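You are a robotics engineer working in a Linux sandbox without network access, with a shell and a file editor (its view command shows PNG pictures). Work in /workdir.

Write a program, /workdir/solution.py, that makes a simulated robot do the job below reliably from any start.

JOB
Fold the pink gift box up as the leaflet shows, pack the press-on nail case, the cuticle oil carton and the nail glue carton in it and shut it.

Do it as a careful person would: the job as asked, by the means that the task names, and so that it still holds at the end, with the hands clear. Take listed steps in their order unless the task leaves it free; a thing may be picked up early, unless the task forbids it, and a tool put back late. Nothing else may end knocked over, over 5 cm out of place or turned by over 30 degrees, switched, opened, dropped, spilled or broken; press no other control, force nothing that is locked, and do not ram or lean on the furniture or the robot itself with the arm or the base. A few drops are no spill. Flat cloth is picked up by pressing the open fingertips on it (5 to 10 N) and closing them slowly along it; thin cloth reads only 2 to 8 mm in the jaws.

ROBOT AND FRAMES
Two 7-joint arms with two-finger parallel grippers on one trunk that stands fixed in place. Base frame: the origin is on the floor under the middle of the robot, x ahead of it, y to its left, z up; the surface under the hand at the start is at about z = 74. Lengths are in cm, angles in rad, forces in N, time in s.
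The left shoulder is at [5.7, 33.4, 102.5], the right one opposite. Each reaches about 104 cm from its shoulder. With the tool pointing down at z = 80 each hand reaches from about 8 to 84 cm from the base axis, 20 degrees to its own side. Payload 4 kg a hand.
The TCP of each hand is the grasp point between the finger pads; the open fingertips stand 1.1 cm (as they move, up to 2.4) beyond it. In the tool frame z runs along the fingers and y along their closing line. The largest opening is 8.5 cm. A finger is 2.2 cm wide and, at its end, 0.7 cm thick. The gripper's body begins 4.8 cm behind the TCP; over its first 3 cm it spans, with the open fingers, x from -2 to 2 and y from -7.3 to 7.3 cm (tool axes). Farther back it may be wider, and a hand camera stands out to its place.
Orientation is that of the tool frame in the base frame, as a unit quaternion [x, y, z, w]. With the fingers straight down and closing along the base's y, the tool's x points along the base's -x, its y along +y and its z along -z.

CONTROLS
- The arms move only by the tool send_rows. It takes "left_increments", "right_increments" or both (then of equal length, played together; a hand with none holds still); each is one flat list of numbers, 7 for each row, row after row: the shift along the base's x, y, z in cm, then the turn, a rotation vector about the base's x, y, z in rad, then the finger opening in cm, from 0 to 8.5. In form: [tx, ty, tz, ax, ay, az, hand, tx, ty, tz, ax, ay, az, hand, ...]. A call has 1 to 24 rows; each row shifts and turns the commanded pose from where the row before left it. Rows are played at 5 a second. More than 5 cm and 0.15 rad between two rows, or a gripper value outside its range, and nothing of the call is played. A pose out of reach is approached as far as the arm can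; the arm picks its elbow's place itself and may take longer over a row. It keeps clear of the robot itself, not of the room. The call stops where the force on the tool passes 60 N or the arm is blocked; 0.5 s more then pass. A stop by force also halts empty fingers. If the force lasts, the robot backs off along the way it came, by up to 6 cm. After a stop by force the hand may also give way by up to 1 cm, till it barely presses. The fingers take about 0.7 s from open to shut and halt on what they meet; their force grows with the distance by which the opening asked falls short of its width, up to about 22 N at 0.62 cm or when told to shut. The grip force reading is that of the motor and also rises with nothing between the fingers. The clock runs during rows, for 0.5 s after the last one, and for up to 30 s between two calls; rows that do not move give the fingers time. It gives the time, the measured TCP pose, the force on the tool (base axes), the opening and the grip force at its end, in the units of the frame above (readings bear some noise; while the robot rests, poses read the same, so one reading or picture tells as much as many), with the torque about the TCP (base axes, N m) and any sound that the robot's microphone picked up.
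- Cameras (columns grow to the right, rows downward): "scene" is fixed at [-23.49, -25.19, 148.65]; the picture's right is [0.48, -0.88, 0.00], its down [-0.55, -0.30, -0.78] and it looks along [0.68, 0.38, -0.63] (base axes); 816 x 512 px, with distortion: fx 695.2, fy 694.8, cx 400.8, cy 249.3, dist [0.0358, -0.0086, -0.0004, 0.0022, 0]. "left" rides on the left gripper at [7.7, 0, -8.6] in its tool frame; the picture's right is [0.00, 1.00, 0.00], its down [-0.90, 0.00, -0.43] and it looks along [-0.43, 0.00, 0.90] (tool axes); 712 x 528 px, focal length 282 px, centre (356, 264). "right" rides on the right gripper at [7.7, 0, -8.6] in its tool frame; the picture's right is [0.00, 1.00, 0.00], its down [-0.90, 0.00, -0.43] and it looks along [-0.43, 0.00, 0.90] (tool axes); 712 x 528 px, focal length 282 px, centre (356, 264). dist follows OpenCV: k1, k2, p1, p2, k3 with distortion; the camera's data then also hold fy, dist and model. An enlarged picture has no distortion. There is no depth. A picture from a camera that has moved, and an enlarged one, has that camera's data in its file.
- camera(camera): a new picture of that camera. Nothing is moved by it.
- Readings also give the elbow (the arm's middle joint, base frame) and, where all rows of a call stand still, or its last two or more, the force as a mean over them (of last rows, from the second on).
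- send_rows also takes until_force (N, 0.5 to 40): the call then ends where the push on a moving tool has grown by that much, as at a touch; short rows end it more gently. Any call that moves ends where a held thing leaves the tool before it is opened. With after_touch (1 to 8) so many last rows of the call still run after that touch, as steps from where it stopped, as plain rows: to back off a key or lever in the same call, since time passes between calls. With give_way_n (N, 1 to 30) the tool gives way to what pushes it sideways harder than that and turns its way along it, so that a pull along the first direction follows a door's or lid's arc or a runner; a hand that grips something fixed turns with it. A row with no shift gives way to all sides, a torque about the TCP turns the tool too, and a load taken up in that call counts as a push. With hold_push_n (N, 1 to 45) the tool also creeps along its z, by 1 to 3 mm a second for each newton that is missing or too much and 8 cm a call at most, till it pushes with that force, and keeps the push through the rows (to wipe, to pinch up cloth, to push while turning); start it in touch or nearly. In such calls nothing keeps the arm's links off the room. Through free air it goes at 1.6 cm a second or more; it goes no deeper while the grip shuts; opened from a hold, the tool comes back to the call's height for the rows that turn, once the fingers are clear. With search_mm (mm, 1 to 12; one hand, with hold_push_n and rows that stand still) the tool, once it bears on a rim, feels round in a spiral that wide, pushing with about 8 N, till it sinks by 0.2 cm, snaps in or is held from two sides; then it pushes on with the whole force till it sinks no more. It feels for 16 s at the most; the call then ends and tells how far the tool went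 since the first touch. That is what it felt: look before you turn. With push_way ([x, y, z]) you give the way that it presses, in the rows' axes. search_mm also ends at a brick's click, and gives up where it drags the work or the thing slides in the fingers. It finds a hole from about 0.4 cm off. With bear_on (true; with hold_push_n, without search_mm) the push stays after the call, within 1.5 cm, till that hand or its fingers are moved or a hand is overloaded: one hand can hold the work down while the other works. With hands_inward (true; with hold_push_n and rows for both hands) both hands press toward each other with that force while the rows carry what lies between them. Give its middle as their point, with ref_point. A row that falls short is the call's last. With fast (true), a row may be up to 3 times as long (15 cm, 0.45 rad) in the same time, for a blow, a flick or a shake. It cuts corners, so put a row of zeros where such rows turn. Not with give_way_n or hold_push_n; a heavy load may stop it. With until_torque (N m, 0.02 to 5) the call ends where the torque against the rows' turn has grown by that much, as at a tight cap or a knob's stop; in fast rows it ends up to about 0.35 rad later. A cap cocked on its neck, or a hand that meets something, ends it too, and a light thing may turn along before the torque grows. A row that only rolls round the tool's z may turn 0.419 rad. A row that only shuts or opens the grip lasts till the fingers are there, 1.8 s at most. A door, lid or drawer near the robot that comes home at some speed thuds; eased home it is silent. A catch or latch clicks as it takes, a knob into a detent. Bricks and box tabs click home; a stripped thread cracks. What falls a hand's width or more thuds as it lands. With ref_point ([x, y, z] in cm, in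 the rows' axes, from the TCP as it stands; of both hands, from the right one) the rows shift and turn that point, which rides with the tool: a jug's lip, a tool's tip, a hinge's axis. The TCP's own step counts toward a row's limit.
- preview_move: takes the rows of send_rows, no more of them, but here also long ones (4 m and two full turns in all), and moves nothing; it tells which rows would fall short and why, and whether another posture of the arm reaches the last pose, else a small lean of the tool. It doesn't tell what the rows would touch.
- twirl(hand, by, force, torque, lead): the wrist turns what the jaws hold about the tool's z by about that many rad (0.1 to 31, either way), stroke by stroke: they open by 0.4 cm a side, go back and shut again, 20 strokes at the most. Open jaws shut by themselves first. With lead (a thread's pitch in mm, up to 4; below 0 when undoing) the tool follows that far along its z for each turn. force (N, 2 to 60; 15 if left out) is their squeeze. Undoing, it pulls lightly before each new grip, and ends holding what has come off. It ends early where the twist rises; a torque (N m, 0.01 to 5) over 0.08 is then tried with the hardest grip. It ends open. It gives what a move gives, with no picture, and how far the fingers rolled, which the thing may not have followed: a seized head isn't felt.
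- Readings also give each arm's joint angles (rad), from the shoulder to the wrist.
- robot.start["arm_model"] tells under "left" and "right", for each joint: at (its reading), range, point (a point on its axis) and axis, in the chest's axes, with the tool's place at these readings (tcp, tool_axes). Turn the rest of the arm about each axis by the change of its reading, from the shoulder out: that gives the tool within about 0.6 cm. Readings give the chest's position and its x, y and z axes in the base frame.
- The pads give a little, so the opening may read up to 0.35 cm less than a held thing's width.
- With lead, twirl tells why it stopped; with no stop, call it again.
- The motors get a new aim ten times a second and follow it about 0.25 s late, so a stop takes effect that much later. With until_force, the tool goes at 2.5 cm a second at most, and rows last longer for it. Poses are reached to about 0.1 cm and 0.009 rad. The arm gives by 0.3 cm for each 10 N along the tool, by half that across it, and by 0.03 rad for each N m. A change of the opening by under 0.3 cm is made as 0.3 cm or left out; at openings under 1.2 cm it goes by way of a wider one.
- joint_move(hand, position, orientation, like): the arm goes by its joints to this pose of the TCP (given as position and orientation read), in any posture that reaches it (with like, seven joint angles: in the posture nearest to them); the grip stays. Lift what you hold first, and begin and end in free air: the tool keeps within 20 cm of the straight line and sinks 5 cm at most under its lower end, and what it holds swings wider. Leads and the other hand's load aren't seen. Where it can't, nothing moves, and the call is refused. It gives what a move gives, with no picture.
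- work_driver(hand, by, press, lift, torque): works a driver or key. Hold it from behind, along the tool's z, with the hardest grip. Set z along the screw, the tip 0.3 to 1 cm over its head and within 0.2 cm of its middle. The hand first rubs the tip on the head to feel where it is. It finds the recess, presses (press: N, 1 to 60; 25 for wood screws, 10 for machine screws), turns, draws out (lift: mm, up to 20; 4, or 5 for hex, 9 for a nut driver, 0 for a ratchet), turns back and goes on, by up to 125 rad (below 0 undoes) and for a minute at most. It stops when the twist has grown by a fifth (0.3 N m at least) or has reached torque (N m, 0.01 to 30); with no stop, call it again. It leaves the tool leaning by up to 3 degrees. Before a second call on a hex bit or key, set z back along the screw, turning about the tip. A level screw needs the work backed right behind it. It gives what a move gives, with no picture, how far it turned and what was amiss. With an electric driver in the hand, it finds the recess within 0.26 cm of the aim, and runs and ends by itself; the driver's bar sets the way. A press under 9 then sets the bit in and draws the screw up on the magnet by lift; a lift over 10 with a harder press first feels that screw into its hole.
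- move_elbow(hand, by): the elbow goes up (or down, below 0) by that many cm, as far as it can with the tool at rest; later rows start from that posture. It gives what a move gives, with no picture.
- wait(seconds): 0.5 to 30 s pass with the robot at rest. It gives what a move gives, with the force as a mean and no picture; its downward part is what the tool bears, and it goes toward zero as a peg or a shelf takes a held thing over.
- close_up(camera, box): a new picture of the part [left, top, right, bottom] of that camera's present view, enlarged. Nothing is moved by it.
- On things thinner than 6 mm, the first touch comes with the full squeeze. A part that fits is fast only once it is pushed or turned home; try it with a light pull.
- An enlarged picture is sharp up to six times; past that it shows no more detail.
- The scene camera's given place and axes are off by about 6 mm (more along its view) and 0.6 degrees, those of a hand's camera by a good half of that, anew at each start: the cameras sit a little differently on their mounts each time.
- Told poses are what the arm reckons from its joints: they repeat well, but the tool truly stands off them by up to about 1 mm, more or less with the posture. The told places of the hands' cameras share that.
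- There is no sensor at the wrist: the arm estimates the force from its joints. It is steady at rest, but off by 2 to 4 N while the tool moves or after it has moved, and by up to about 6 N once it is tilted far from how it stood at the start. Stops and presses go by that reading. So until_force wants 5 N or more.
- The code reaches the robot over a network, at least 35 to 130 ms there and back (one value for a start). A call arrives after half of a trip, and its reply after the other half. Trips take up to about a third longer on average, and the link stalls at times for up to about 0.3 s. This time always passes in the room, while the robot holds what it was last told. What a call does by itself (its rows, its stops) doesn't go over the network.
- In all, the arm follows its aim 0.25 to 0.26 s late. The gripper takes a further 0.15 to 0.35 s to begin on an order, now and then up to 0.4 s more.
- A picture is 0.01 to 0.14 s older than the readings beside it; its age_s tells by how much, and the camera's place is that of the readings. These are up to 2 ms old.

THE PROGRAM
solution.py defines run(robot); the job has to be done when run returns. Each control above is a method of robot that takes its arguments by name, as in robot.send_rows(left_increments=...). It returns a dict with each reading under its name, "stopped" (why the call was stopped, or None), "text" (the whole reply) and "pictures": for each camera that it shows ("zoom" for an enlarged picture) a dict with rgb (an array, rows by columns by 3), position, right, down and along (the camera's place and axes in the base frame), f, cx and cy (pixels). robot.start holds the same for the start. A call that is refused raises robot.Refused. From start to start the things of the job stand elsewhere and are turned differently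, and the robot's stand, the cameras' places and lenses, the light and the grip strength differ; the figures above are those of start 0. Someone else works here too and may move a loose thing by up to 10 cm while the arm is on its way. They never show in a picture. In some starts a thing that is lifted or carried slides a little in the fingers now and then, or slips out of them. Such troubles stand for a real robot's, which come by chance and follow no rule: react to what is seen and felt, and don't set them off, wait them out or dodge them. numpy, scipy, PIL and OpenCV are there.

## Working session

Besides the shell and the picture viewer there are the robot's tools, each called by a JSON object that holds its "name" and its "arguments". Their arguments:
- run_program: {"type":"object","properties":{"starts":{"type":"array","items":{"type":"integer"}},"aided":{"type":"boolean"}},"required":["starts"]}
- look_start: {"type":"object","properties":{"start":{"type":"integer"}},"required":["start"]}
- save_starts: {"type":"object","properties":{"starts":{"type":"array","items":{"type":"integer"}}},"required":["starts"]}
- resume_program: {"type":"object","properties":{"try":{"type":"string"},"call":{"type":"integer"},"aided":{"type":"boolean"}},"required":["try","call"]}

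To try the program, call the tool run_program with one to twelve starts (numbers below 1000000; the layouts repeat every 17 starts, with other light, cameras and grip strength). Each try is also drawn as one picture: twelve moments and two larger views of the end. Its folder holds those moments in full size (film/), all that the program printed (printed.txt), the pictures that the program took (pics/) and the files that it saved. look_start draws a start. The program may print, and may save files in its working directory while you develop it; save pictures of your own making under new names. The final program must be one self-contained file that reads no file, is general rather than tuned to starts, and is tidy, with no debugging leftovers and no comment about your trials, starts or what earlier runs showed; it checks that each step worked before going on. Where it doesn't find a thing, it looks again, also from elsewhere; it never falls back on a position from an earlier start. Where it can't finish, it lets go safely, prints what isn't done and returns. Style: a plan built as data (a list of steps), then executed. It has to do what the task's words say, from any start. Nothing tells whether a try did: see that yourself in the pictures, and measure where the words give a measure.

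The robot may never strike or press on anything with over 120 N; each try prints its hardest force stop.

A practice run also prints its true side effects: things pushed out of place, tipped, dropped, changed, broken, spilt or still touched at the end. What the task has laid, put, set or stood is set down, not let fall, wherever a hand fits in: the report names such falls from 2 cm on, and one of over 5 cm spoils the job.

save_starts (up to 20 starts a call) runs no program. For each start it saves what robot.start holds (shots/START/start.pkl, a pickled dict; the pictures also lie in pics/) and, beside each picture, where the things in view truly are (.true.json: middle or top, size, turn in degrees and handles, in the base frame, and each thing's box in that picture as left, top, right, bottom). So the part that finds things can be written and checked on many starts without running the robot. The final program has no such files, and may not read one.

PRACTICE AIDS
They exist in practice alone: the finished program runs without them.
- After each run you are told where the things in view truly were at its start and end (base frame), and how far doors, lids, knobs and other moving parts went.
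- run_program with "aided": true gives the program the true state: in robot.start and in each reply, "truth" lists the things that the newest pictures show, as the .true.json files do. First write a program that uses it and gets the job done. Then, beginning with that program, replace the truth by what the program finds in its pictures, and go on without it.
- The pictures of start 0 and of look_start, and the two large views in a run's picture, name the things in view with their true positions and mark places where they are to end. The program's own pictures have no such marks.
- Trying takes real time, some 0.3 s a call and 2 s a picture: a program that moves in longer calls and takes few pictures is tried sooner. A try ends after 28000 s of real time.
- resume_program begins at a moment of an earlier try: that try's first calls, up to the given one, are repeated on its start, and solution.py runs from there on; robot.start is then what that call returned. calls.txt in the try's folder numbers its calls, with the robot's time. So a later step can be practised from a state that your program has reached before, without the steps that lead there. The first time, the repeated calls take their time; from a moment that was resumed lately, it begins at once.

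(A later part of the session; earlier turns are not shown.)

```bash
cd /workdir && cat src/c_model.py src/d_sight.py
```

```text
# ---------------------------------------------------------------- the box and the things

Panel = namedtuple("Panel", "parent hinge out outline")


def blank():
    """The panels of the flat box: what each hangs on, where, which way it lies, and its outline."""
    def whole(half):
        return half + [(-x, y) for x, y in reversed(half)]

    panels = {
        "floor": Panel(None, (0, 0), 0, whole([(8.15, -6.15), (8.15, 6.15)])),
        "front wall": Panel("floor", (0, -6.15), -90, whole([(8.2, -10.46), (8.2, -6.15)])),
        "wall top": Panel("front wall", (0, -10.46), -90, whole([(7.8, -11.15), (7.8, -10.46)])),
        "inner wall": Panel("wall top", (0, -11.15), -90, whole(
            [(2.5, -15.22), (3.1, -15.52), (5.8, -15.52), (6.4, -15.22), (7.55, -15.22), (7.8, -11.15)])),
        "back wall": Panel("floor", (0, 6.15), 90, whole([(8.2, 6.15), (8.2, 10.44)])),
        "lid": Panel("back wall", (0, 10.44), 90, whole([(7.7, 10.44), (7.7, 21.72)])),
        "flap": Panel("lid", (0, 21.72), 90, whole([(7.2, 21.72), (6.05, 25.2)])),
    }
    for side, name in NAMES.items():
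        def mirrored(outline):
            return [(side * x, y) for x, y in outline[::side]]

        wall, out = f"{name} side", outward(side)
        panels[wall] = Panel("floor", (side * 8.15, 0), out,
                             mirrored([(8.15, -5.8), (12.42, -5.8), (12.42, 5.8), (8.15, 5.8)]))
        panels[f"{name} front ear"] = Panel(wall, (0, -5.8), -90, mirrored(
            [(8.45, -5.8), (8.45, -11.38), (11.2, -11.38), (12.22, -9.35), (12.22, -5.8)]))
        panels[f"{name} back ear"] = Panel(wall, (0, 5.8), 90, mirrored(
            [(8.45, 5.8), (12.22, 5.8), (12.22, 8.8), (11.2, 10.8), (8.45, 10.8)]))
        panels[f"{name} wing"] = Panel("lid", (side * 7.7, 0), out, mirrored(
            [(7.7, 11.0), (8.9, 11.55), (9.8, 12.5), (11.2, 14.9), (11.2, 19.7), (7.7, 21.1)]))
    return panels


PANELS = blank()


class Box(namedtuple("Box", "frame angles base")):
    """Where the box is, how far its creases are folded and which panel lies on the table."""

    def folded(self, angles):
        return self._replace(angles={**self.angles, **angles})

    def placings(self):
        """For each panel, the turn and the shift that take it from the flat blank to the base frame."""
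        placed = {}
        for name, panel in PANELS.items():
            turn, shift = placed.get(panel.parent, (np.eye(3), np.zeros(3)))
            hinge = np.array([*panel.hinge, CARD / 2])
            fold = about(heading(panel.out - 90), self.angles.get(name, 0))
            placed[name] = turn @ fold, turn @ (hinge - fold @ hinge) + shift
        turn, shift = placed[self.base]
        turn = spin(self.frame.yaw) @ turn.T
        origin = self.frame.to_base((0, 0, 0)) - turn @ shift
        return {name: (turn @ own, turn @ offset + origin) for name, (own, offset) in placed.items()}

    def faces(self, eye):
        """The corners of each panel's face that looks toward the eye, counter-clockwise as seen from there."""
        faces = []
        for name, (turn, shift) in self.placings().items():
            inside = (eye - shift) @ turn[:, 2] > CARD / 2
            outline = PANELS[name].outline[::1 if inside else -1]
            faces.append(np.c_[outline, np.full(len(outline), CARD * inside)] @ turn.T + shift)
        return faces


# ---------------------------------------------------------------- seeing

class Camera:
    """How a hand's camera sits off its told place: a shift and a turn in its own axes."""

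    def __init__(self):
        self.error = np.zeros(6)


class View:
    """A picture from a hand's camera, with the robot's own parts masked out."""

    def __init__(self, camera, picture, arms, hand):
        self.camera = camera
        self.told = np.array(picture["position"]), np.array([picture[axis] for axis in ("right", "down", "along")]).T
        self.focal, self.centre = picture["f"], np.array([picture["cx"], picture["cy"]]) - 0.5
        rgb = cv2.GaussianBlur(picture["rgb"].astype(np.float32), (0, 0), 0.8)
        self.seen = self.unhidden(rgb.shape[:2], arms, hand)
        pixels = rgb[self.seen]
        self.rgb = rgb / np.median(pixels[pixels[:, 1] >= np.percentile(pixels[:, 1], 75)], axis=0)
        red, green, blue = np.moveaxis(self.rgb + 0.04, 2, 0)
        self.redness = (red - green) / (red + green)
        self.yellowness = (green - blue) / (green + blue)
        self.greenness = -self.redness
        self.darkness = (1 - self.rgb.max(axis=2)) * (self.redness > -0.15) * (self.redness < 0.12)
        self.pink = self.seen & (self.redness > 0.055) & (self.yellowness < 0.1)

    def unhidden(self, shape, arms, hand):
        hidden = np.zeros(shape, np.uint8)
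        half = 11 * arms.aim[hand].opening
        own = [(half + 36, 25), (half + 50, 85), (half + 90, 88), (356, 260), (356, 270)]
        own += [(-column, row) for column, row in reversed(own)]
        cv2.fillPoly(hidden, [np.int32(own + self.centre)], 1)
        point, axes, _ = arms.measured(-hand)
        chain = [(*(point + axes @ place), radius) for place, radius in (
            ((0, 0, 1.5), 2.2), ((0, 0, -2), 4), ((0, 0, -7), 7.5), ((7, 0, -10), 4.5), ((3, 0, -15), 7), ((0, 0, -31), 6.5))]
        chain = np.array(chain + [(*arms.read(-hand, "elbow"), 7)])
        balls = np.vstack([np.linspace(a, b, 8) for a, b in zip(chain, chain[1:])])
        for ball in balls:
            depth = (ball[:3] - self.eye) @ self.axes[:, 2]
            if depth > ball[3]:
                hull = self.project(ball[:3] + ball[3] * BALL)
                cv2.fillConvexPoly(hidden, cv2.convexHull(np.int32(hull)), 1)
        return hidden == 0

    @property
    def eye(self):
        return self.told[0] + self.told[1] @ self.camera.error[:3]

    @property
    def axes(self):
        return self.told[1] @ Rotation.from_rotvec(self.camera.error[3:], degrees=True).as_matrix()

    def project(self, points):
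        local = (points - self.eye) @ self.axes
        return np.clip(self.centre + self.focal * local[..., :2] / np.maximum(local[..., 2:], 0.5), -5000, 5000)

    def on_plane(self, pixels, height):
        """Where the rays through these pixels meet the plane at that height over the table."""
        rays = np.c_[(pixels - self.centre) / self.focal, np.ones(len(pixels))] @ self.axes.T
        return self.eye + rays * (TABLE + height - self.eye[2]) / np.minimum(rays[:, 2:], -0.05)

    def outlines(self, shape):
        faces = shape.faces(self.eye)
        return np.split(self.project(np.vstack(faces)), np.cumsum([len(face) for face in faces[:-1]]))

    def silhouette(self, shape):
        mask = np.zeros(self.seen.shape, np.uint8)
        for outline in self.outlines(shape):
            cv2.fillPoly(mask, [np.int32(outline * 16)], 1, shift=4)
        return mask


BALL = np.array([cos(up) * heading(way) + (0, 0, sin(up)) for way in range(0, 360, 30) for up in range(-75, 76, 30)])


def sample(image, pixels):
    pixels = pixels.astype(np.float32)
    return cv2.remap(image.astype(np.float32), pixels[..., 0], pixels[..., 1], cv2.INTER_LINEAR)


def rim(view, box, reach):
    """Pairs points of the box's silhouette with the nearby end of the pink.

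    Returns the weights that mix the faces' corners into those points, the pixels found,
    the silhouette's normals there and how many points were looked for."""
    outlines = view.outlines(box)
    corners = np.vstack(outlines)
    mix, normals, first = [], [], 0
    for outline in outlines:
        for start in range(first, first + len(outline)):
            end = first + (start + 1 - first) % len(outline)
            along = corners[end] - corners[start]
            length = np.linalg.norm(along)
            for share in np.arange(3, min(length, 700) - 2, 4) / max(length, 1):
                weights = np.zeros(len(corners))
                weights[[start, end]] = 1 - share, share
                mix.append(weights)
                normals.append((-along[1] / length, along[0] / length))
        first += len(outline)
    mix, normals = np.array(mix), np.array(normals)
    steps = np.arange(-reach - 3, reach + 3.1, 0.5)
    lines = (mix @ corners)[:, None] + steps[:, None] * normals[:, None]
    clear = sample(view.silhouette(box), lines)[:, steps > 1.4].max(axis=1) < 0.5
    keep = clear & (sample(view.seen, lines).min(axis=1) > 0.9)
    if not keep.any():
        return mix[keep], normals[keep], normals[keep], 0
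    mix, normals = mix[keep], normals[keep]
    profile = sample(view.rgb[..., 0] - view.rgb[..., 1], lines[keep])
    fall = profile[:, :-6] - profile[:, 6:]
    best = 3 + np.argmax(fall[:, 3:-3], axis=1)
    window = best[:, None] + np.arange(-3, 4)
    weight = np.maximum(np.take_along_axis(fall, window, 1), 1e-6) ** 2
    offset = (weight * steps[window + 3]).sum(axis=1) / weight.sum(axis=1)
    found = mix @ corners + offset[:, None] * normals
    inner, outer = (sample(view.redness, (found + way * normals)[:, None])[:, 0] for way in (-2.5, 2.5))
    good = (inner > 0.06) & (outer < 0.5 * inner)
    return mix[good], found[good], normals[good], len(good)


def fit(box, views, creases=(), cameras=(), reaches=(14, 7, 3, 3)):
    """Fits the box's place, these creases and these cameras' errors to the rim of the pink.

    Returns the box and the share of its rim that agrees with the pictures."""
    def varied(values):
        for index, camera in enumerate(cameras):
            camera.error = values[3 + len(creases):][6 * index:6 * index + 6]
        return box._replace(frame=Frame(*values[:3])).folded(dict(zip(creases, values[3:])))

    def misses(values):
        shape = varied(values)
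        return np.concatenate([((mix @ np.vstack(view.outlines(shape)) - found) * normals).sum(axis=1)
                               for view, (mix, found, normals, _) in zip(views, pairs)])

    values = np.r_[box.frame, [box.angles[name] for name in creases], *(camera.error for camera in cameras)]
    prior = np.r_[values[:3 + len(creases)], np.zeros(6 * len(cameras))]
    spread = np.r_[[3, 3, 10], [8] * len(creases), [0.15] * 6 * len(cameras)]
    for reach in reaches:
        pairs = [rim(view, varied(values), reach) for view in views]
        values = least_squares(lambda v: np.r_[misses(v), (v - prior) / spread], values,
                               loss="cauchy", f_scale=reach / 4, max_nfev=12, diff_step=1e-4).x
    return varied(values), np.sum(np.abs(misses(values)) < 2) / max(40, sum(pair[3] for pair in pairs))


def refit(box, views, creases=()):
    """The better of a fit that keeps near the box as given and one that looks farther."""
    near, far = fit(box, views, creases, reaches=(4, 3)), fit(box, views, creases)
    return near if near[1] > far[1] + 0.02 else far


def largest(mask):
    """The pixels of the largest patch of a mask."""
    count, labels, stats, _ = cv2.connectedComponentsWithStats(mask.astype(np.uint8))
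    return np.argwhere(labels == 1 + np.argmax(stats[1:, 4]))[:, ::-1] if count > 1 else np.empty((0, 2))


def settle(cost, place, tries):
    """The place (x, y, yaw) near this one at which the cost is least."""
    simplex = place + np.vstack([np.zeros(3), np.diag([2, 2, 8])])
    return minimize(cost, place, method="Nelder-Mead", options={"initial_simplex": simplex, "maxfev": tries}).x


def mismatch(box, views):
    """How many pixels are either pink or in the box's silhouette, but not both."""
    return sum(np.count_nonzero((view.silhouette(box) > 0) & view.seen ^ view.pink) for view in views)


def scan(box, views, creases):
    """The box with each of these creases at the rough angle that covers the pink best."""
    for name in 2 * list(creases):
        now = box.angles[name]
        box = min((box.folded({name: angle}) for angle in (now, *range(-30, 121, 10))),
                  key=lambda other: mismatch(other, views) + abs(other.angles[name] - now))
    return box


def search(box, views):
    """The place at which the box, folded as it is, covers the pink best."""
    def cost(place):
        return mismatch(box._replace(frame=Frame(*place)), views)

    view, patch = max(((view, largest(view.pink)) for view in views), key=lambda pair: len(pair[1]))
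    if len(patch) < 500:
        return box
    middle = view.on_plane(patch, 1).mean(axis=0)
    offset = box.frame.from_base(np.vstack(box.faces(view.eye))).mean(axis=0)
    starts = np.array([[*(middle - spin(yaw) @ offset)[:2], yaw] for yaw in range(-180, 180, 15)])
    results = [settle(cost, min(sector, key=cost), 50) for sector in np.split(starts, 6)]
    frame = Frame(*settle(cost, min(results, key=cost), 60))
    return box._replace(frame=frame) if math.dist(frame[:2], box.frame[:2]) < 30 else box
```

```bash
cd /workdir && cat src/e_room.py src/f_stances.py src/g_job.py
```

```text
# ---------------------------------------------------------------- finding room on the table

Stance = namedtuple("Stance", "hand x y camera lean toward", defaults=(0, 0))


def disc(radius):
    return cv2.getStructuringElement(cv2.MORPH_ELLIPSE, (2 * radius + 1,) * 2)


def without_specks(mask, area):
    _, labels, stats, _ = cv2.connectedComponentsWithStats(np.uint8(mask))
    return (mask > 0) & (stats[labels, cv2.CC_STAT_AREA] > area)


def carried(places, points):
    """The base frame's x and y of these points of the box frame, for each place (x, y, yaw) of the box."""
    x, y, yaw = np.atleast_2d(places).T[..., None]
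    across, along = np.atleast_2d(points).T[:2]
    return x + across * cos(yaw) - along * sin(yaw), y + across * sin(yaw) + along * cos(yaw)


def excess(amount):
    return (np.maximum(amount, 0) ** 2).sum(axis=1)


def footprint(box):
    """Points of the box frame on the edges of the box as it stands."""
    faces = [box.frame.from_base(face) for face in box.faces(box.frame.to_base((0, 0, 100)))]
    points = np.vstack([np.linspace(face, np.roll(face, 1, axis=0), 12).reshape(-1, 3) for face in faces])
    return points[np.unique(np.rint(points[:, :2] / 1.5), axis=0, return_index=True)[1]]


class Room:
    """A map of the table: how far each place is from other things, from tall ones and from the near edge."""

    CORNER, CELL, SIZE = np.array([0.0, -60.0]), 0.5, (200, 280)

    def __init__(self, views, box):
        grid = np.moveaxis(np.indices(self.SIZE), 0, 2) * self.CELL + self.CORNER
        cells = BASE.to_base(np.dstack([grid, np.zeros(self.SIZE)]))
        seen, edges, drawings = (np.zeros(self.SIZE, bool) for _ in range(3))
        for view in views:
            others = cv2.erode(np.uint8(view.seen), disc(3)) > cv2.dilate(view.silhouette(box), disc(5))
            slope = np.hypot(*np.gradient(cv2.GaussianBlur(np.log(view.rgb[..., 1] + 0.1), (0, 0), 1)))
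            pixels = view.project(cells)
            seen |= sample(view.seen, pixels) > 0.5
            edges |= sample(others & (slope > 0.02), pixels) > 0.5
            drawings |= sample(others & view.pink, pixels) > 0.5
        ahead = grid[:, 0, 0]
        lines = cv2.dilate(np.uint8(edges), disc(1))[:, 60:200].mean(axis=1) > 0.7
        self.near_edge = ahead[lines & (ahead < box.frame.x - 5)].max(initial=15)
        tall = without_specks(cv2.dilate(np.uint8(drawings), disc(4)), 1200)
        tall = np.maximum.accumulate(tall, axis=0)
        taken = tall | without_specks(edges, 12) | ~seen & (ahead > box.frame.x)[:, None]
        self.from_tall = self.distances(tall)
        self.from_any = self.distances(taken & (ahead > self.near_edge + 0.5)[:, None])

    def distances(self, taken):
        inside, outside = (cv2.distanceTransform(np.uint8(mask), cv2.DIST_L2, 5) for mask in (taken, ~taken))
        return self.CELL * (outside - inside)

    def at(self, distances, x, y):
        row, column = (np.clip(np.rint((along - corner) / self.CELL), 0, size - 1).astype(int)
                       for along, corner, size in zip((x, y), self.CORNER, self.SIZE))
        return distances[row, column]

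    def awkwardness(self, places, stances):
        """For each place of the box, how badly the hands lack room or reach for these stances."""
        places = np.atleast_2d(places)
        cost = np.zeros(len(places))
        for hand, x, y, camera, lean, toward in stances:
            axes = facing(camera, lean, toward)
            tip, body, neck, joint = ((x, y, 0) + axes @ part for part in ((0, 0, 0), (2.2, 0, -13), (0, 0, -26), (0, 0, -33)))
            spot = carried(places, tip)
            cost += 4 * excess(1.8 - self.at(self.from_any, *spot)) + 4 * excess(self.near_edge + 1.5 - spot[0])
            cost += excess(9.5 - self.at(self.from_tall, *carried(places, body)))
            cost += excess(6 - self.at(self.from_tall, *carried(places, neck)))
            way, distance = bearing(hand, *carried(places, joint))
            cost += excess(distance - 68) + excess(28 - distance)
            cost += excess((np.abs(wrap(places[:, 2:] + camera - way)) - 135) / 6)
        return cost

    def best_place(self, box, stances):
        """The place for the box that suits these stances; its own place if that does well enough."""
        places = np.mgrid[30:55, -5:31, -115:-59:5].reshape(3, -1).T
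        places = np.vstack([box.frame, places])
        x, y = carried(places, footprint(box))
        cost = self.awkwardness(places, stances) + excess(0.5 - self.at(self.from_any, x, y))
        cost += excess((places[:, 2:] + 85) / 15) + excess(-(places[:, 2:] + 85) / 15) + excess((38 - places[:, :1]) / 4)
        cost[1:] += 1.5 + 0.05 * np.linalg.norm(places[1:, :2] - box.frame[:2], axis=1)
        return Frame(*places[np.argmin(cost)].astype(float))

    def route(self, box, goal):
        """Places along which the box slides to the goal: straight, or turning at a place where there is room."""
        start, goal = np.array(box.frame), np.array(goal)
        goal[2] = start[2] + wrap(goal[2] - start[2])
        routes = [np.linspace(start, goal, 30)]
        for x, y in np.mgrid[26:56:1.5, -8:32:1.5].reshape(2, -1).T:
            corners = start, (x, y, start[2]), (x, y, goal[2]), goal
            routes.append(np.vstack([np.linspace(a, b, count) for a, b, count in zip(corners, corners[1:], (8, 14, 8))]))
        routes = np.array(routes)
        x, y = carried(routes.reshape(-1, 3), footprint(box))
        cost = (excess(0.5 - self.at(self.from_any, x, y)) + excess(self.near_edge - 8 - x)).reshape(-1, 30).mean(axis=1)
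        cost += 0.02 * np.linalg.norm(np.diff(routes[..., :2], axis=1), axis=2).sum(axis=1)
        cost[1:] += 0.1
        return [Frame(*place) for place in routes[np.argmin(cost)]]


def holding(hand, y=0.0, x=3.3):
    return Stance(hand, x * hand, y, outward(hand), 25, outward(hand))


def side_stances(hand):
    """A hand at the edge of the side wall next to it, and the other one holding the flat box down."""
    return [Stance(hand, 14.4 * hand, 0, outward(-hand)), Stance(-hand, -3 * hand, 0, 90, 21, outward(-hand))]


FRONT_HOLDER = Stance(LEFT, -1.2, 2.8, 180, 28, 152)
TRAY_STANCES = [
    side_stances(LEFT)[0], side_stances(RIGHT)[0], holding(LEFT), holding(RIGHT),
    *(Stance(hand, 11.5 * hand, y, outward(-hand), 12, outward(hand)) for hand in NAMES for y in (-9.5, 9.5)),
    Stance(RIGHT, 0.5, -17.2, 90), Stance(RIGHT, 4.5, -13, 180, 25, -45), Stance(LEFT, -4.3, -5, 180, 18, 180), FRONT_HOLDER,
]
FLAP_HOLDER = Stance(RIGHT, 0.5, 13.5, 0, 25, -20)
LID_STANCES = [
    *(Stance(hand, 13.2 * hand, 17.3, outward(-hand)) for hand in NAMES), holding(LEFT, 17.3), holding(RIGHT, 17.3),
    Stance(LEFT, 0, -8.4, 90), Stance(LEFT, 0, 27.2, 90), FLAP_HOLDER,
    Stance(RIGHT, 10.5, 3, 90, 12, 90), Stance(RIGHT, -4, 0, 90),
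]


# ---------------------------------------------------------------- keeping track of the work

class Job:
    """The robot and what it knows of the box and the room."""

    def __init__(self, robot):
        self.arms = Arms(robot)
        self.cameras = {hand: Camera() for hand in NAMES}
        self.box = Box(Frame(45, 15, -90), {}, "floor")
        self.room = None
        self.holder = RIGHT
        self.lifts = Counter()
        self.views = []

    @contextmanager
    def tolerating(self, doing):
        """Reports what goes wrong instead of passing it on."""
        try:
            yield
        except (Trouble, self.arms.robot.Refused) as trouble:
            print(f"{doing}: {trouble}")

    def view(self, hand):
        return View(self.cameras[hand], self.arms.picture(hand), self.arms, hand)

    def place_hands(self, poses):
        """Stations both hands, first the one that makes way for the other."""
        leftward = poses[LEFT].point[1] > self.arms.aim[LEFT].point[1]
        for hand in (LEFT, RIGHT) if leftward else (RIGHT, LEFT):
            self.arms.station(hand, poses[hand])

    def lookout(self, hand):
        """The pose from which a hand's camera sees the whole box."""
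        corners = np.vstack(self.box.faces(self.box.frame.to_base((0, 0, 100))))
        x, y, _ = (corners.min(axis=0) + corners.max(axis=0)) / 2
        return Frame(min(x, 56), y, -90).pose((13.5 * hand, 0, 22), facing(outward(-hand), 20, outward(hand)))

    def retire(self, hand):
        """Takes a hand up and out to its lookout."""
        arms, lookout = self.arms, self.lookout(hand)
        arms.rise(hand, 10)
        arms.move(hand, [arms.aim[hand]._replace(point=lookout.point, opening=0.0)], step=4.5)
        arms.station(hand, lookout)

    def withdraw(self):
        """Takes both hands to their lookouts, last the one that holds the box down."""
        for hand in -self.holder, self.holder:
            aim, lookout = self.arms.aim[hand], self.lookout(hand)
            if math.dist(aim.point, lookout.point) > 3 or abs(roll(hand, aim) - roll(hand, lookout)) > 10:
                for _ in range(3):
                    with self.tolerating(f"withdrawing the {NAMES[hand]} hand"):
                        self.arms.let_go(hand)
                        self.retire(hand)
                        break

    def come(self, hand, pose):
        """Brings a hand from its lookout to a pose over the work."""
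        self.arms.swing(hand, self.arms.aim[hand]._replace(axes=pose.axes, opening=pose.opening))
        self.arms.move(hand, [pose], step=4.5)

    def views_from(self, poses):
        self.place_hands(poses)
        return [self.view(hand) for hand in NAMES]

    def overlook(self, ahead):
        """Pictures of the whole table from high up."""
        return self.views_from({hand: BASE.pose((ahead, 3 - 17 * hand, 40), facing(180)) for hand in NAMES})

    def survey(self):
        """Finds the box, learns how the cameras sit and maps the table."""
        self.arms.play({hand: [Pose(np.r_[aim.point[:2], TABLE + 40], aim.axes, 0.0)]
                        for hand, aim in self.arms.aim.items()}, step=4.5)
        for ahead in 40, 46, 35:
            views = self.overlook(ahead)
            self.box = search(self.box, views)
            views += self.views_from({LEFT: BASE.pose((ahead + 10, max(18, self.box.frame.y + 6), 34), facing(0)),
                                      RIGHT: BASE.pose((ahead + 6, -4, 34), facing(0))})
            self.box = fit(search(self.box, views), views)[0]
            views += self.views_from({hand: self.lookout(hand) for hand in NAMES})
            self.box, quality = fit(fit(self.box, views)[0], views, cameras=list(self.cameras.values()))
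            if quality > 0.8:
                self.room = Room(views[:4], self.box)
                return
        raise Trouble("the box is not to be seen")

    def recognise(self, guesses, creases):
        """Tells whether the lookouts show the box in one of these shapes, and if so measures it and these creases."""
        self.views = [self.view(hand) for hand in NAMES]
        for place in (lambda box: box, lambda box: search(box, self.views)):
            box = min((refit(place(guess), self.views)[0] for guess in guesses), key=lambda box: mismatch(box, self.views))
            box, quality = refit(scan(box, self.views, creases), self.views, creases)
            if quality > 0.55:
                self.box = box
                return True
        return False

    def look(self, hoped, creases):
        """Measures the box, which is either as hoped or as before. Where it is not seen, looks for it from high up."""
        before = self.box.folded({name: self.box.angles.get(name, 0) for name in creases})
        guesses = [hoped] if hoped == before else [hoped, before]
        if self.recognise(guesses, creases):
            return
        for ahead in 40, 46:
            views = self.overlook(ahead)
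            guesses = [search(guess, views) for guess in guesses]
            self.box = self.box._replace(frame=min(guesses, key=lambda box: mismatch(box, views)).frame)
            self.place_hands({hand: self.lookout(hand) for hand in NAMES})
            if self.recognise(guesses, creases):
                return
        raise Trouble("the box does not look as it should")

    def hold(self, frame, stance, height=CARD, force=30):
        """Presses a hand on the box, then makes sure that the box lies where it was seen."""
        hand, x, y, *axes = stance
        self.holder = hand
        self.come(hand, frame.pose((x, y, height + 7), facing(*axes)))
        self.arms.move(hand, [frame.pose((x, y, height + 5), facing(*axes))])
        met = self.arms.feel(hand, frame.pose((x, y, height - 1.2), facing(*axes)), step=0.4)
        if not met or frame.tip(self.arms.measured(hand))[2] > height + 1.2:
            raise Trouble("the box is not under the hand")
        self.arms.bear(hand, force)
        self.confirm(-hand)

    def confirm(self, hand):
        """Makes sure with one hand's camera that the box lies where it was last seen."""
        box, quality = refit(self.box, [self.view(hand)])
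        if quality < 0.5 or math.dist(box.frame[:2], self.box.frame[:2]) > 0.8:
            raise Trouble("the box has moved")
        self.box = box
```

```bash
cd /workdir && cat src/h_fold.py
```

```text
# ---------------------------------------------------------------- folding

def upright(frame):
    """The box frame, turned half round if that puts its right on the robot's right."""
    return frame if sin(frame.yaw) < 0 else frame.child(0, 0, 180)


def lift_edge(job, hand, panel, crease, length, edge=1):
    """Presses the side of the fingertips against a flat panel's edge, harder at each try, and wipes it up."""
    arms, axes = job.arms, facing(90 + 90 * edge)
    press = min(1.8, 1.3 + 0.17 * job.lifts[panel])

    def at(out, up):
        return crease.pose((out, 0, up), axes, edge=edge)

    job.come(hand, at(length + 0.9, 7))
    arms.move(hand, [at(length + 0.9, 3), at(length + 0.9, 1)])
    arms.feel(hand, at(length + 0.9, -1))
    table = crease.tip(arms.measured(hand))[2]
    if table > 0.45:
        raise Trouble("something lies by the panel's edge")
    arms.feel(hand, at(length - 1.5, table + 0.02), step=0.2)
    reach = crease.tip(arms.measured(hand), edge)[0]
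    arc = [at(reach * cos(angle) - press * np.interp(angle, (0, 20, 50), (1, 1.15, 0.7)),
              table + reach * sin(angle) - 0.0002 * angle ** 2) for angle in (0, *range(0, 49, 4))]
    job.lifts[panel] += 1
    arms.move(hand, [at(reach - press / 2, table)] + arc)


def fold_up(job, hand, panel, crease, length, top, edge=1):
    """Raises a panel and folds it over so far that it springs back to where it belongs."""
    radius = 0.7 * length

    def at(angle):
        axes = facing(90 + 90 * edge, np.interp(angle, (50, 110), (0, 15 * (edge > 0))), 0)
        return crease.pose((radius * cos(angle) + 0.15 * sin(angle), 0, 0.15 + radius * sin(angle) - 0.15 * cos(angle)),
                           axes, edge=edge)

    def outside(up):
        return crease.pose((length + 0.9, 0, up), facing(90 + 90 * edge), edge=edge)

    if job.box.angles.get(panel, 0) < 30:
        lift_edge(job, hand, panel, crease, length, edge)
    else:
        job.come(hand, outside(7))
        job.arms.move(hand, [outside(1), at(25), at(55)])
    job.arms.move(hand, [at(90)], step=0.4)
    job.arms.move(hand, [at(angle) for angle in np.linspace(95, top, 2 + int((top - 95) / 12))], still=2)
    job.arms.wait(3)
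    job.arms.move(hand, [at(angle) for angle in np.linspace(top, 75, 6)] + [outside(8)])


def fold_side(job, side):
    hand = side if upright(job.box.frame) is job.box.frame else -side
    other_is_up = job.box.angles.get(f"{NAMES[-side]} side", 0) > 45
    job.hold(upright(job.box.frame), holding(-hand) if other_is_up else side_stances(hand)[1])
    fold_up(job, hand, f"{NAMES[side]} side", job.box.frame.child(8.15 * side, 0, outward(side)), 4.27, 172)


def grip_wall(arms, hand, pose):
    """Lowers the open fingers round a side wall and shuts them."""
    if not arms.feel(hand, pose, step=0.5):
        arms.shift(hand, opening=0.0, still=4)
        if arms.width(hand) > 0.08:
            return
    raise Trouble("the side wall is not between the fingers")


def has_room(job, side, stances):
    return math.dist(job.room.best_place(job.box, stances), job.box.frame) < 2.5


def slide(job, side, stances):
    """Takes the box by a raised side wall and slides it to where the hands have room for these stances."""
    if has_room(job, side, stances):
        return
    arms, route = job.arms, job.room.route(job.box, job.room.best_place(job.box, stances))
    job.holder = RIGHT

    def grip(frame, camera, up=2.0, opening=0.0):
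        return frame.pose((8.2 * side, 0, up), facing(camera), opening)

    camera = min((90, -90), key=lambda camera: max(abs(roll(LEFT, grip(frame, camera))) for frame in route))
    arms.move(RIGHT, [BASE.pose((42, min(frame.y for frame in route) - 36, 22), arms.aim[RIGHT].axes)], step=4.5)
    job.come(LEFT, grip(route[0], camera, 7, 4))
    grip_wall(arms, LEFT, grip(route[0], camera, 2.3, 4))
    arms.move(LEFT, [grip(frame, camera) for frame in route[1:]], step=1.5)
    job.box = job.box._replace(frame=Frame(*route[-1]))
    arms.shift(LEFT, opening=3.0, still=3)


def fold_ears(job, hand):
    """Swings both ears of a side wall inward, then sets that wall upright again."""
    arms, axes = job.arms, facing(outward(-hand), 12, outward(hand))
    job.hold(job.box.frame, holding(-hand))

    def at(end, angle, gap=0.0, up=1.6):
        along, normal = np.array([-sin(angle), end * cos(angle)]), np.array([cos(angle), end * sin(angle)])
        finger = 1.1 * abs(normal[0]) + 1.27 * abs(normal[1]) - min(0.15 * normal[0], 0.57 * normal[0])
        x, y = (8.25, 5.8 * end) + 3.3 * along + (0.15 + finger + gap) * normal
        return job.box.frame.pose((hand * x, y, up), axes)

    def beside(x, up):
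        return job.box.frame.pose((hand * x, 0, up), axes, edge=1)

    job.come(hand, at(-1, -40, 1, 7.6))
    for end, name in (-1, "front"), (1, "back"):
        start = min(-40, job.box.angles[f"{NAMES[hand]} {name} ear"] - 8)
        inward = [at(end, angle) for angle in np.linspace(start, 160, 18)]
        arms.move(hand, [at(end, start, 1, 7.6), at(end, start, 1)] + inward, still=2)
        arms.wait(3)
        arms.move(hand, [at(end, angle) for angle in np.linspace(160, 70, 6)] + [at(end, 65, 1), at(end, 65, 1, 7.6)])
    arms.move(hand, [beside(10.5, 8), beside(10.5, 2.8), beside(7.9, 2.8)], step=1.5)
    arms.wait(2)
    arms.move(hand, [beside(10.5, 2.8)])


def on_inner_wall(raised, bent, along):
    """The y and z of a point on the inner wall's outer face, the front wall raised and the inner wall bent from it."""
    def way(angle):
        return np.array([-cos(angle), sin(angle)])

    return (np.array([-6.15, 0.15]) + 4.31 * way(raised) + 0.69 * way(raised + bent / 4)
            + along * way(raised + bent) + 0.15 * way(raised + bent - 90))


def raise_front_wall(job):
    """Lifts the front strip by its edge, bends it along the wall's top and stands the wall up."""
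    job.hold(job.box.frame, FRONT_HOLDER)

    def at(y, z, lean=20):
        return job.box.frame.pose((0.8, y, z), pitched(facing(90), lean), edge=1)

    if job.box.angles.get("front wall", 0) < 12:
        lift_edge(job, RIGHT, "front wall", job.box.frame.child(0.8, -11.15, -90), 4.07)
    else:
        job.come(RIGHT, at(-16.5, 9, 0))
        job.arms.move(RIGHT, [at(-16.5, 1, 0), at(-13.3, 1.5, 0)])
    job.arms.move(RIGHT, [at(-12.5, 3.0, 0), at(-12, 3.25, 0), at(-11.2, 3.5, 0)], step=0.4)
    job.arms.move(RIGHT, [at(*on_inner_wall(raised, 70, 2.6)) for raised in (15, 30, 45, 60, 75, 87)], step=0.6)
    job.arms.wait(2)
    job.arms.move(RIGHT, [at(*on_inner_wall(70, 65, 2.6)), at(*on_inner_wall(45, 50, 2.6)), at(-14, 8)])


def lock_front_wall(job):
    """Rolls the inner wall over the ears, pinches the double wall and presses its tabs into the floor."""
    arms = job.arms
    job.hold(job.box.frame, FRONT_HOLDER)
    frame, axes = job.box.frame, facing(180, 25, 0)

    def jaws(y, z, opening, lean=0):
        tip = (4.3, y - opening / 2 * cos(lean), z - opening / 2 * sin(lean))
        return frame.pose(tip, pitched(axes, lean), opening)

    def rolling(raised, bent, lean):
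        y, z = on_inner_wall(raised, bent, 3.4)
        return jaws(y, z, (y + 6.1) / cos(lean) if bent > 90 else 4.0, lean)

    def helper(y, z, opening):
        return frame.pose((-4.3, y, z), facing(180, 18, 180), opening)

    def presser(z):
        return frame.pose((4.1, -5.75, z), axes)

    if job.box.angles["wall top"] + job.box.angles.get("inner wall", 0) < 80:
        path = [jaws(-14, 5.5, 4.0, 15)] + [rolling(*stage) for stage in (
            (25, 40, 15), (45, 42, 15), (60, 45, 20), (75, 50, 25), (87, 58, 30), (90, 75, 30), (90, 90, 30))]
    else:
        path = [jaws(-1.7 - behind, 6.2, 5.5, 35) for behind in (5, 0)]
    job.come(RIGHT, path[0]._replace(point=path[0].point + (0, 0, 4)))
    arms.move(RIGHT, path[:1], still=2)
    arms.move(RIGHT, path[1:], step=0.6)
    for pose in rolling(90, 105, 24), rolling(90, 120, 14), rolling(90, 135, 6), jaws(-4, 2.5, 2.1), jaws(-4.8, 2.4, 1.3):
        arms.move(RIGHT, [pose], step=0.6, still=2)
    if arms.width(RIGHT) > 2.5:
        raise Trouble("the inner wall does not go down")
    arms.rise(LEFT, 7)
    arms.move(LEFT, [frame.pose((-8, -2, 10), facing(180, 18, 180), 6), helper(-4.7, 7, 6), helper(-4.7, 0.85, 6)])
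    arms.move(LEFT, [helper(-4.6, 0.85, 3.8)])
    for lift in 0, 0.2, 0.4:
        arms.move(LEFT, [helper(-5.1, 0.85, 2.4)], still=2)
        arms.play({LEFT: [helper(-5.8, 0.85 + lift, 0)], RIGHT: [jaws(-5.8, 2.4 + lift, 0)]}, still=5)
        if max(map(arms.width, NAMES)) < 1.15:
            break
        arms.move(RIGHT, [jaws(-4.1, 2.4, 2.1)], still=2)
    arms.move(RIGHT, [jaws(-4.3, 2.4, 3)], still=2)
    arms.move(RIGHT, [jaws(-4.3, 7, 3)])
    arms.move(RIGHT, [presser(7), presser(6)], still=3)
    arms.feel(RIGHT, presser(3.6))
    arms.shift(LEFT, opening=1.25, still=2)
    arms.shift(RIGHT, (0, 0, -1.4), still=3)
    arms.shift(LEFT, opening=0.0, still=3)
    arms.wait(2)
    job.holder = RIGHT
    arms.move(LEFT, [helper(-4.7, 0.85, 6)], still=3)


def tabs_are_home(job):
    return job.arms.clicks >= 2


def crease_back_wall(job):
    """Holds the lid flat and tips the tray up over the back wall's crease."""
    job.hold(job.box.frame, holding(RIGHT, 18, 1))

    def at(tilt, into=0.3, up=0.0):
        tip = np.array([-0.8, 6.15, 0.15 + up]) + pitched(np.array([0, into - 12.45, 3.0]), -tilt)
        return job.box.frame.pose(tip, pitched(facing(90), 10 - tilt / 4.5), edge=1)

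    start = job.box.angles.get("back wall", 0) * (job.box.base == "back wall")
    job.come(LEFT, at(start, -1, 6))
    job.arms.move(LEFT, [at(start, -1), at(start)])
    job.arms.move(LEFT, [at(tilt) for tilt in np.linspace(start + 5, 92, 18)], step=1.2)
    job.arms.wait(3)
    job.arms.move(LEFT, [at(tilt) for tilt in np.linspace(92, 50, 8)] + [at(45, -2), at(45, -2, 3)], step=1.5)


def fold_wing(job, hand):
    job.hold(job.box.frame, holding(-hand, 17.3, 2.5))
    fold_up(job, hand, f"{NAMES[hand]} wing", job.box.frame.child(7.7 * hand, 17.3, outward(hand)), 3.5, 166)


def fold_flap(job):
    job.hold(job.box.frame, FLAP_HOLDER)
    fold_up(job, LEFT, "flap", job.box.frame.child(-0.3, 21.72, 90), 3.48, 104, edge=-1)


def set_tray_down(job):
    """Takes the tipped tray by its side wall and lays it flat, which raises the back wall and the lid."""
    arms, tipped = job.arms, job.box.angles["back wall"]

    def at(tilt, opening, back=0.0):
        axes = pitched(facing(90), 32 - tilt)
        tip = np.array([0, 6.15, 0.15]) + pitched(np.array([8.15, -5.6, 1.9]), -tilt) - back * axes[:, 2]
        return job.box.frame.pose(tip, axes, opening)

    job.come(RIGHT, at(tipped, 4, 7))
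    grip_wall(arms, RIGHT, at(tipped, 4, 0.3))
    arms.move(RIGHT, [at(tilt, 0) for tilt in np.linspace(tipped, 0, 8)])
    arms.shift(RIGHT, opening=3.0, still=3)
    arms.move(RIGHT, [at(0, 3, 8)])
```

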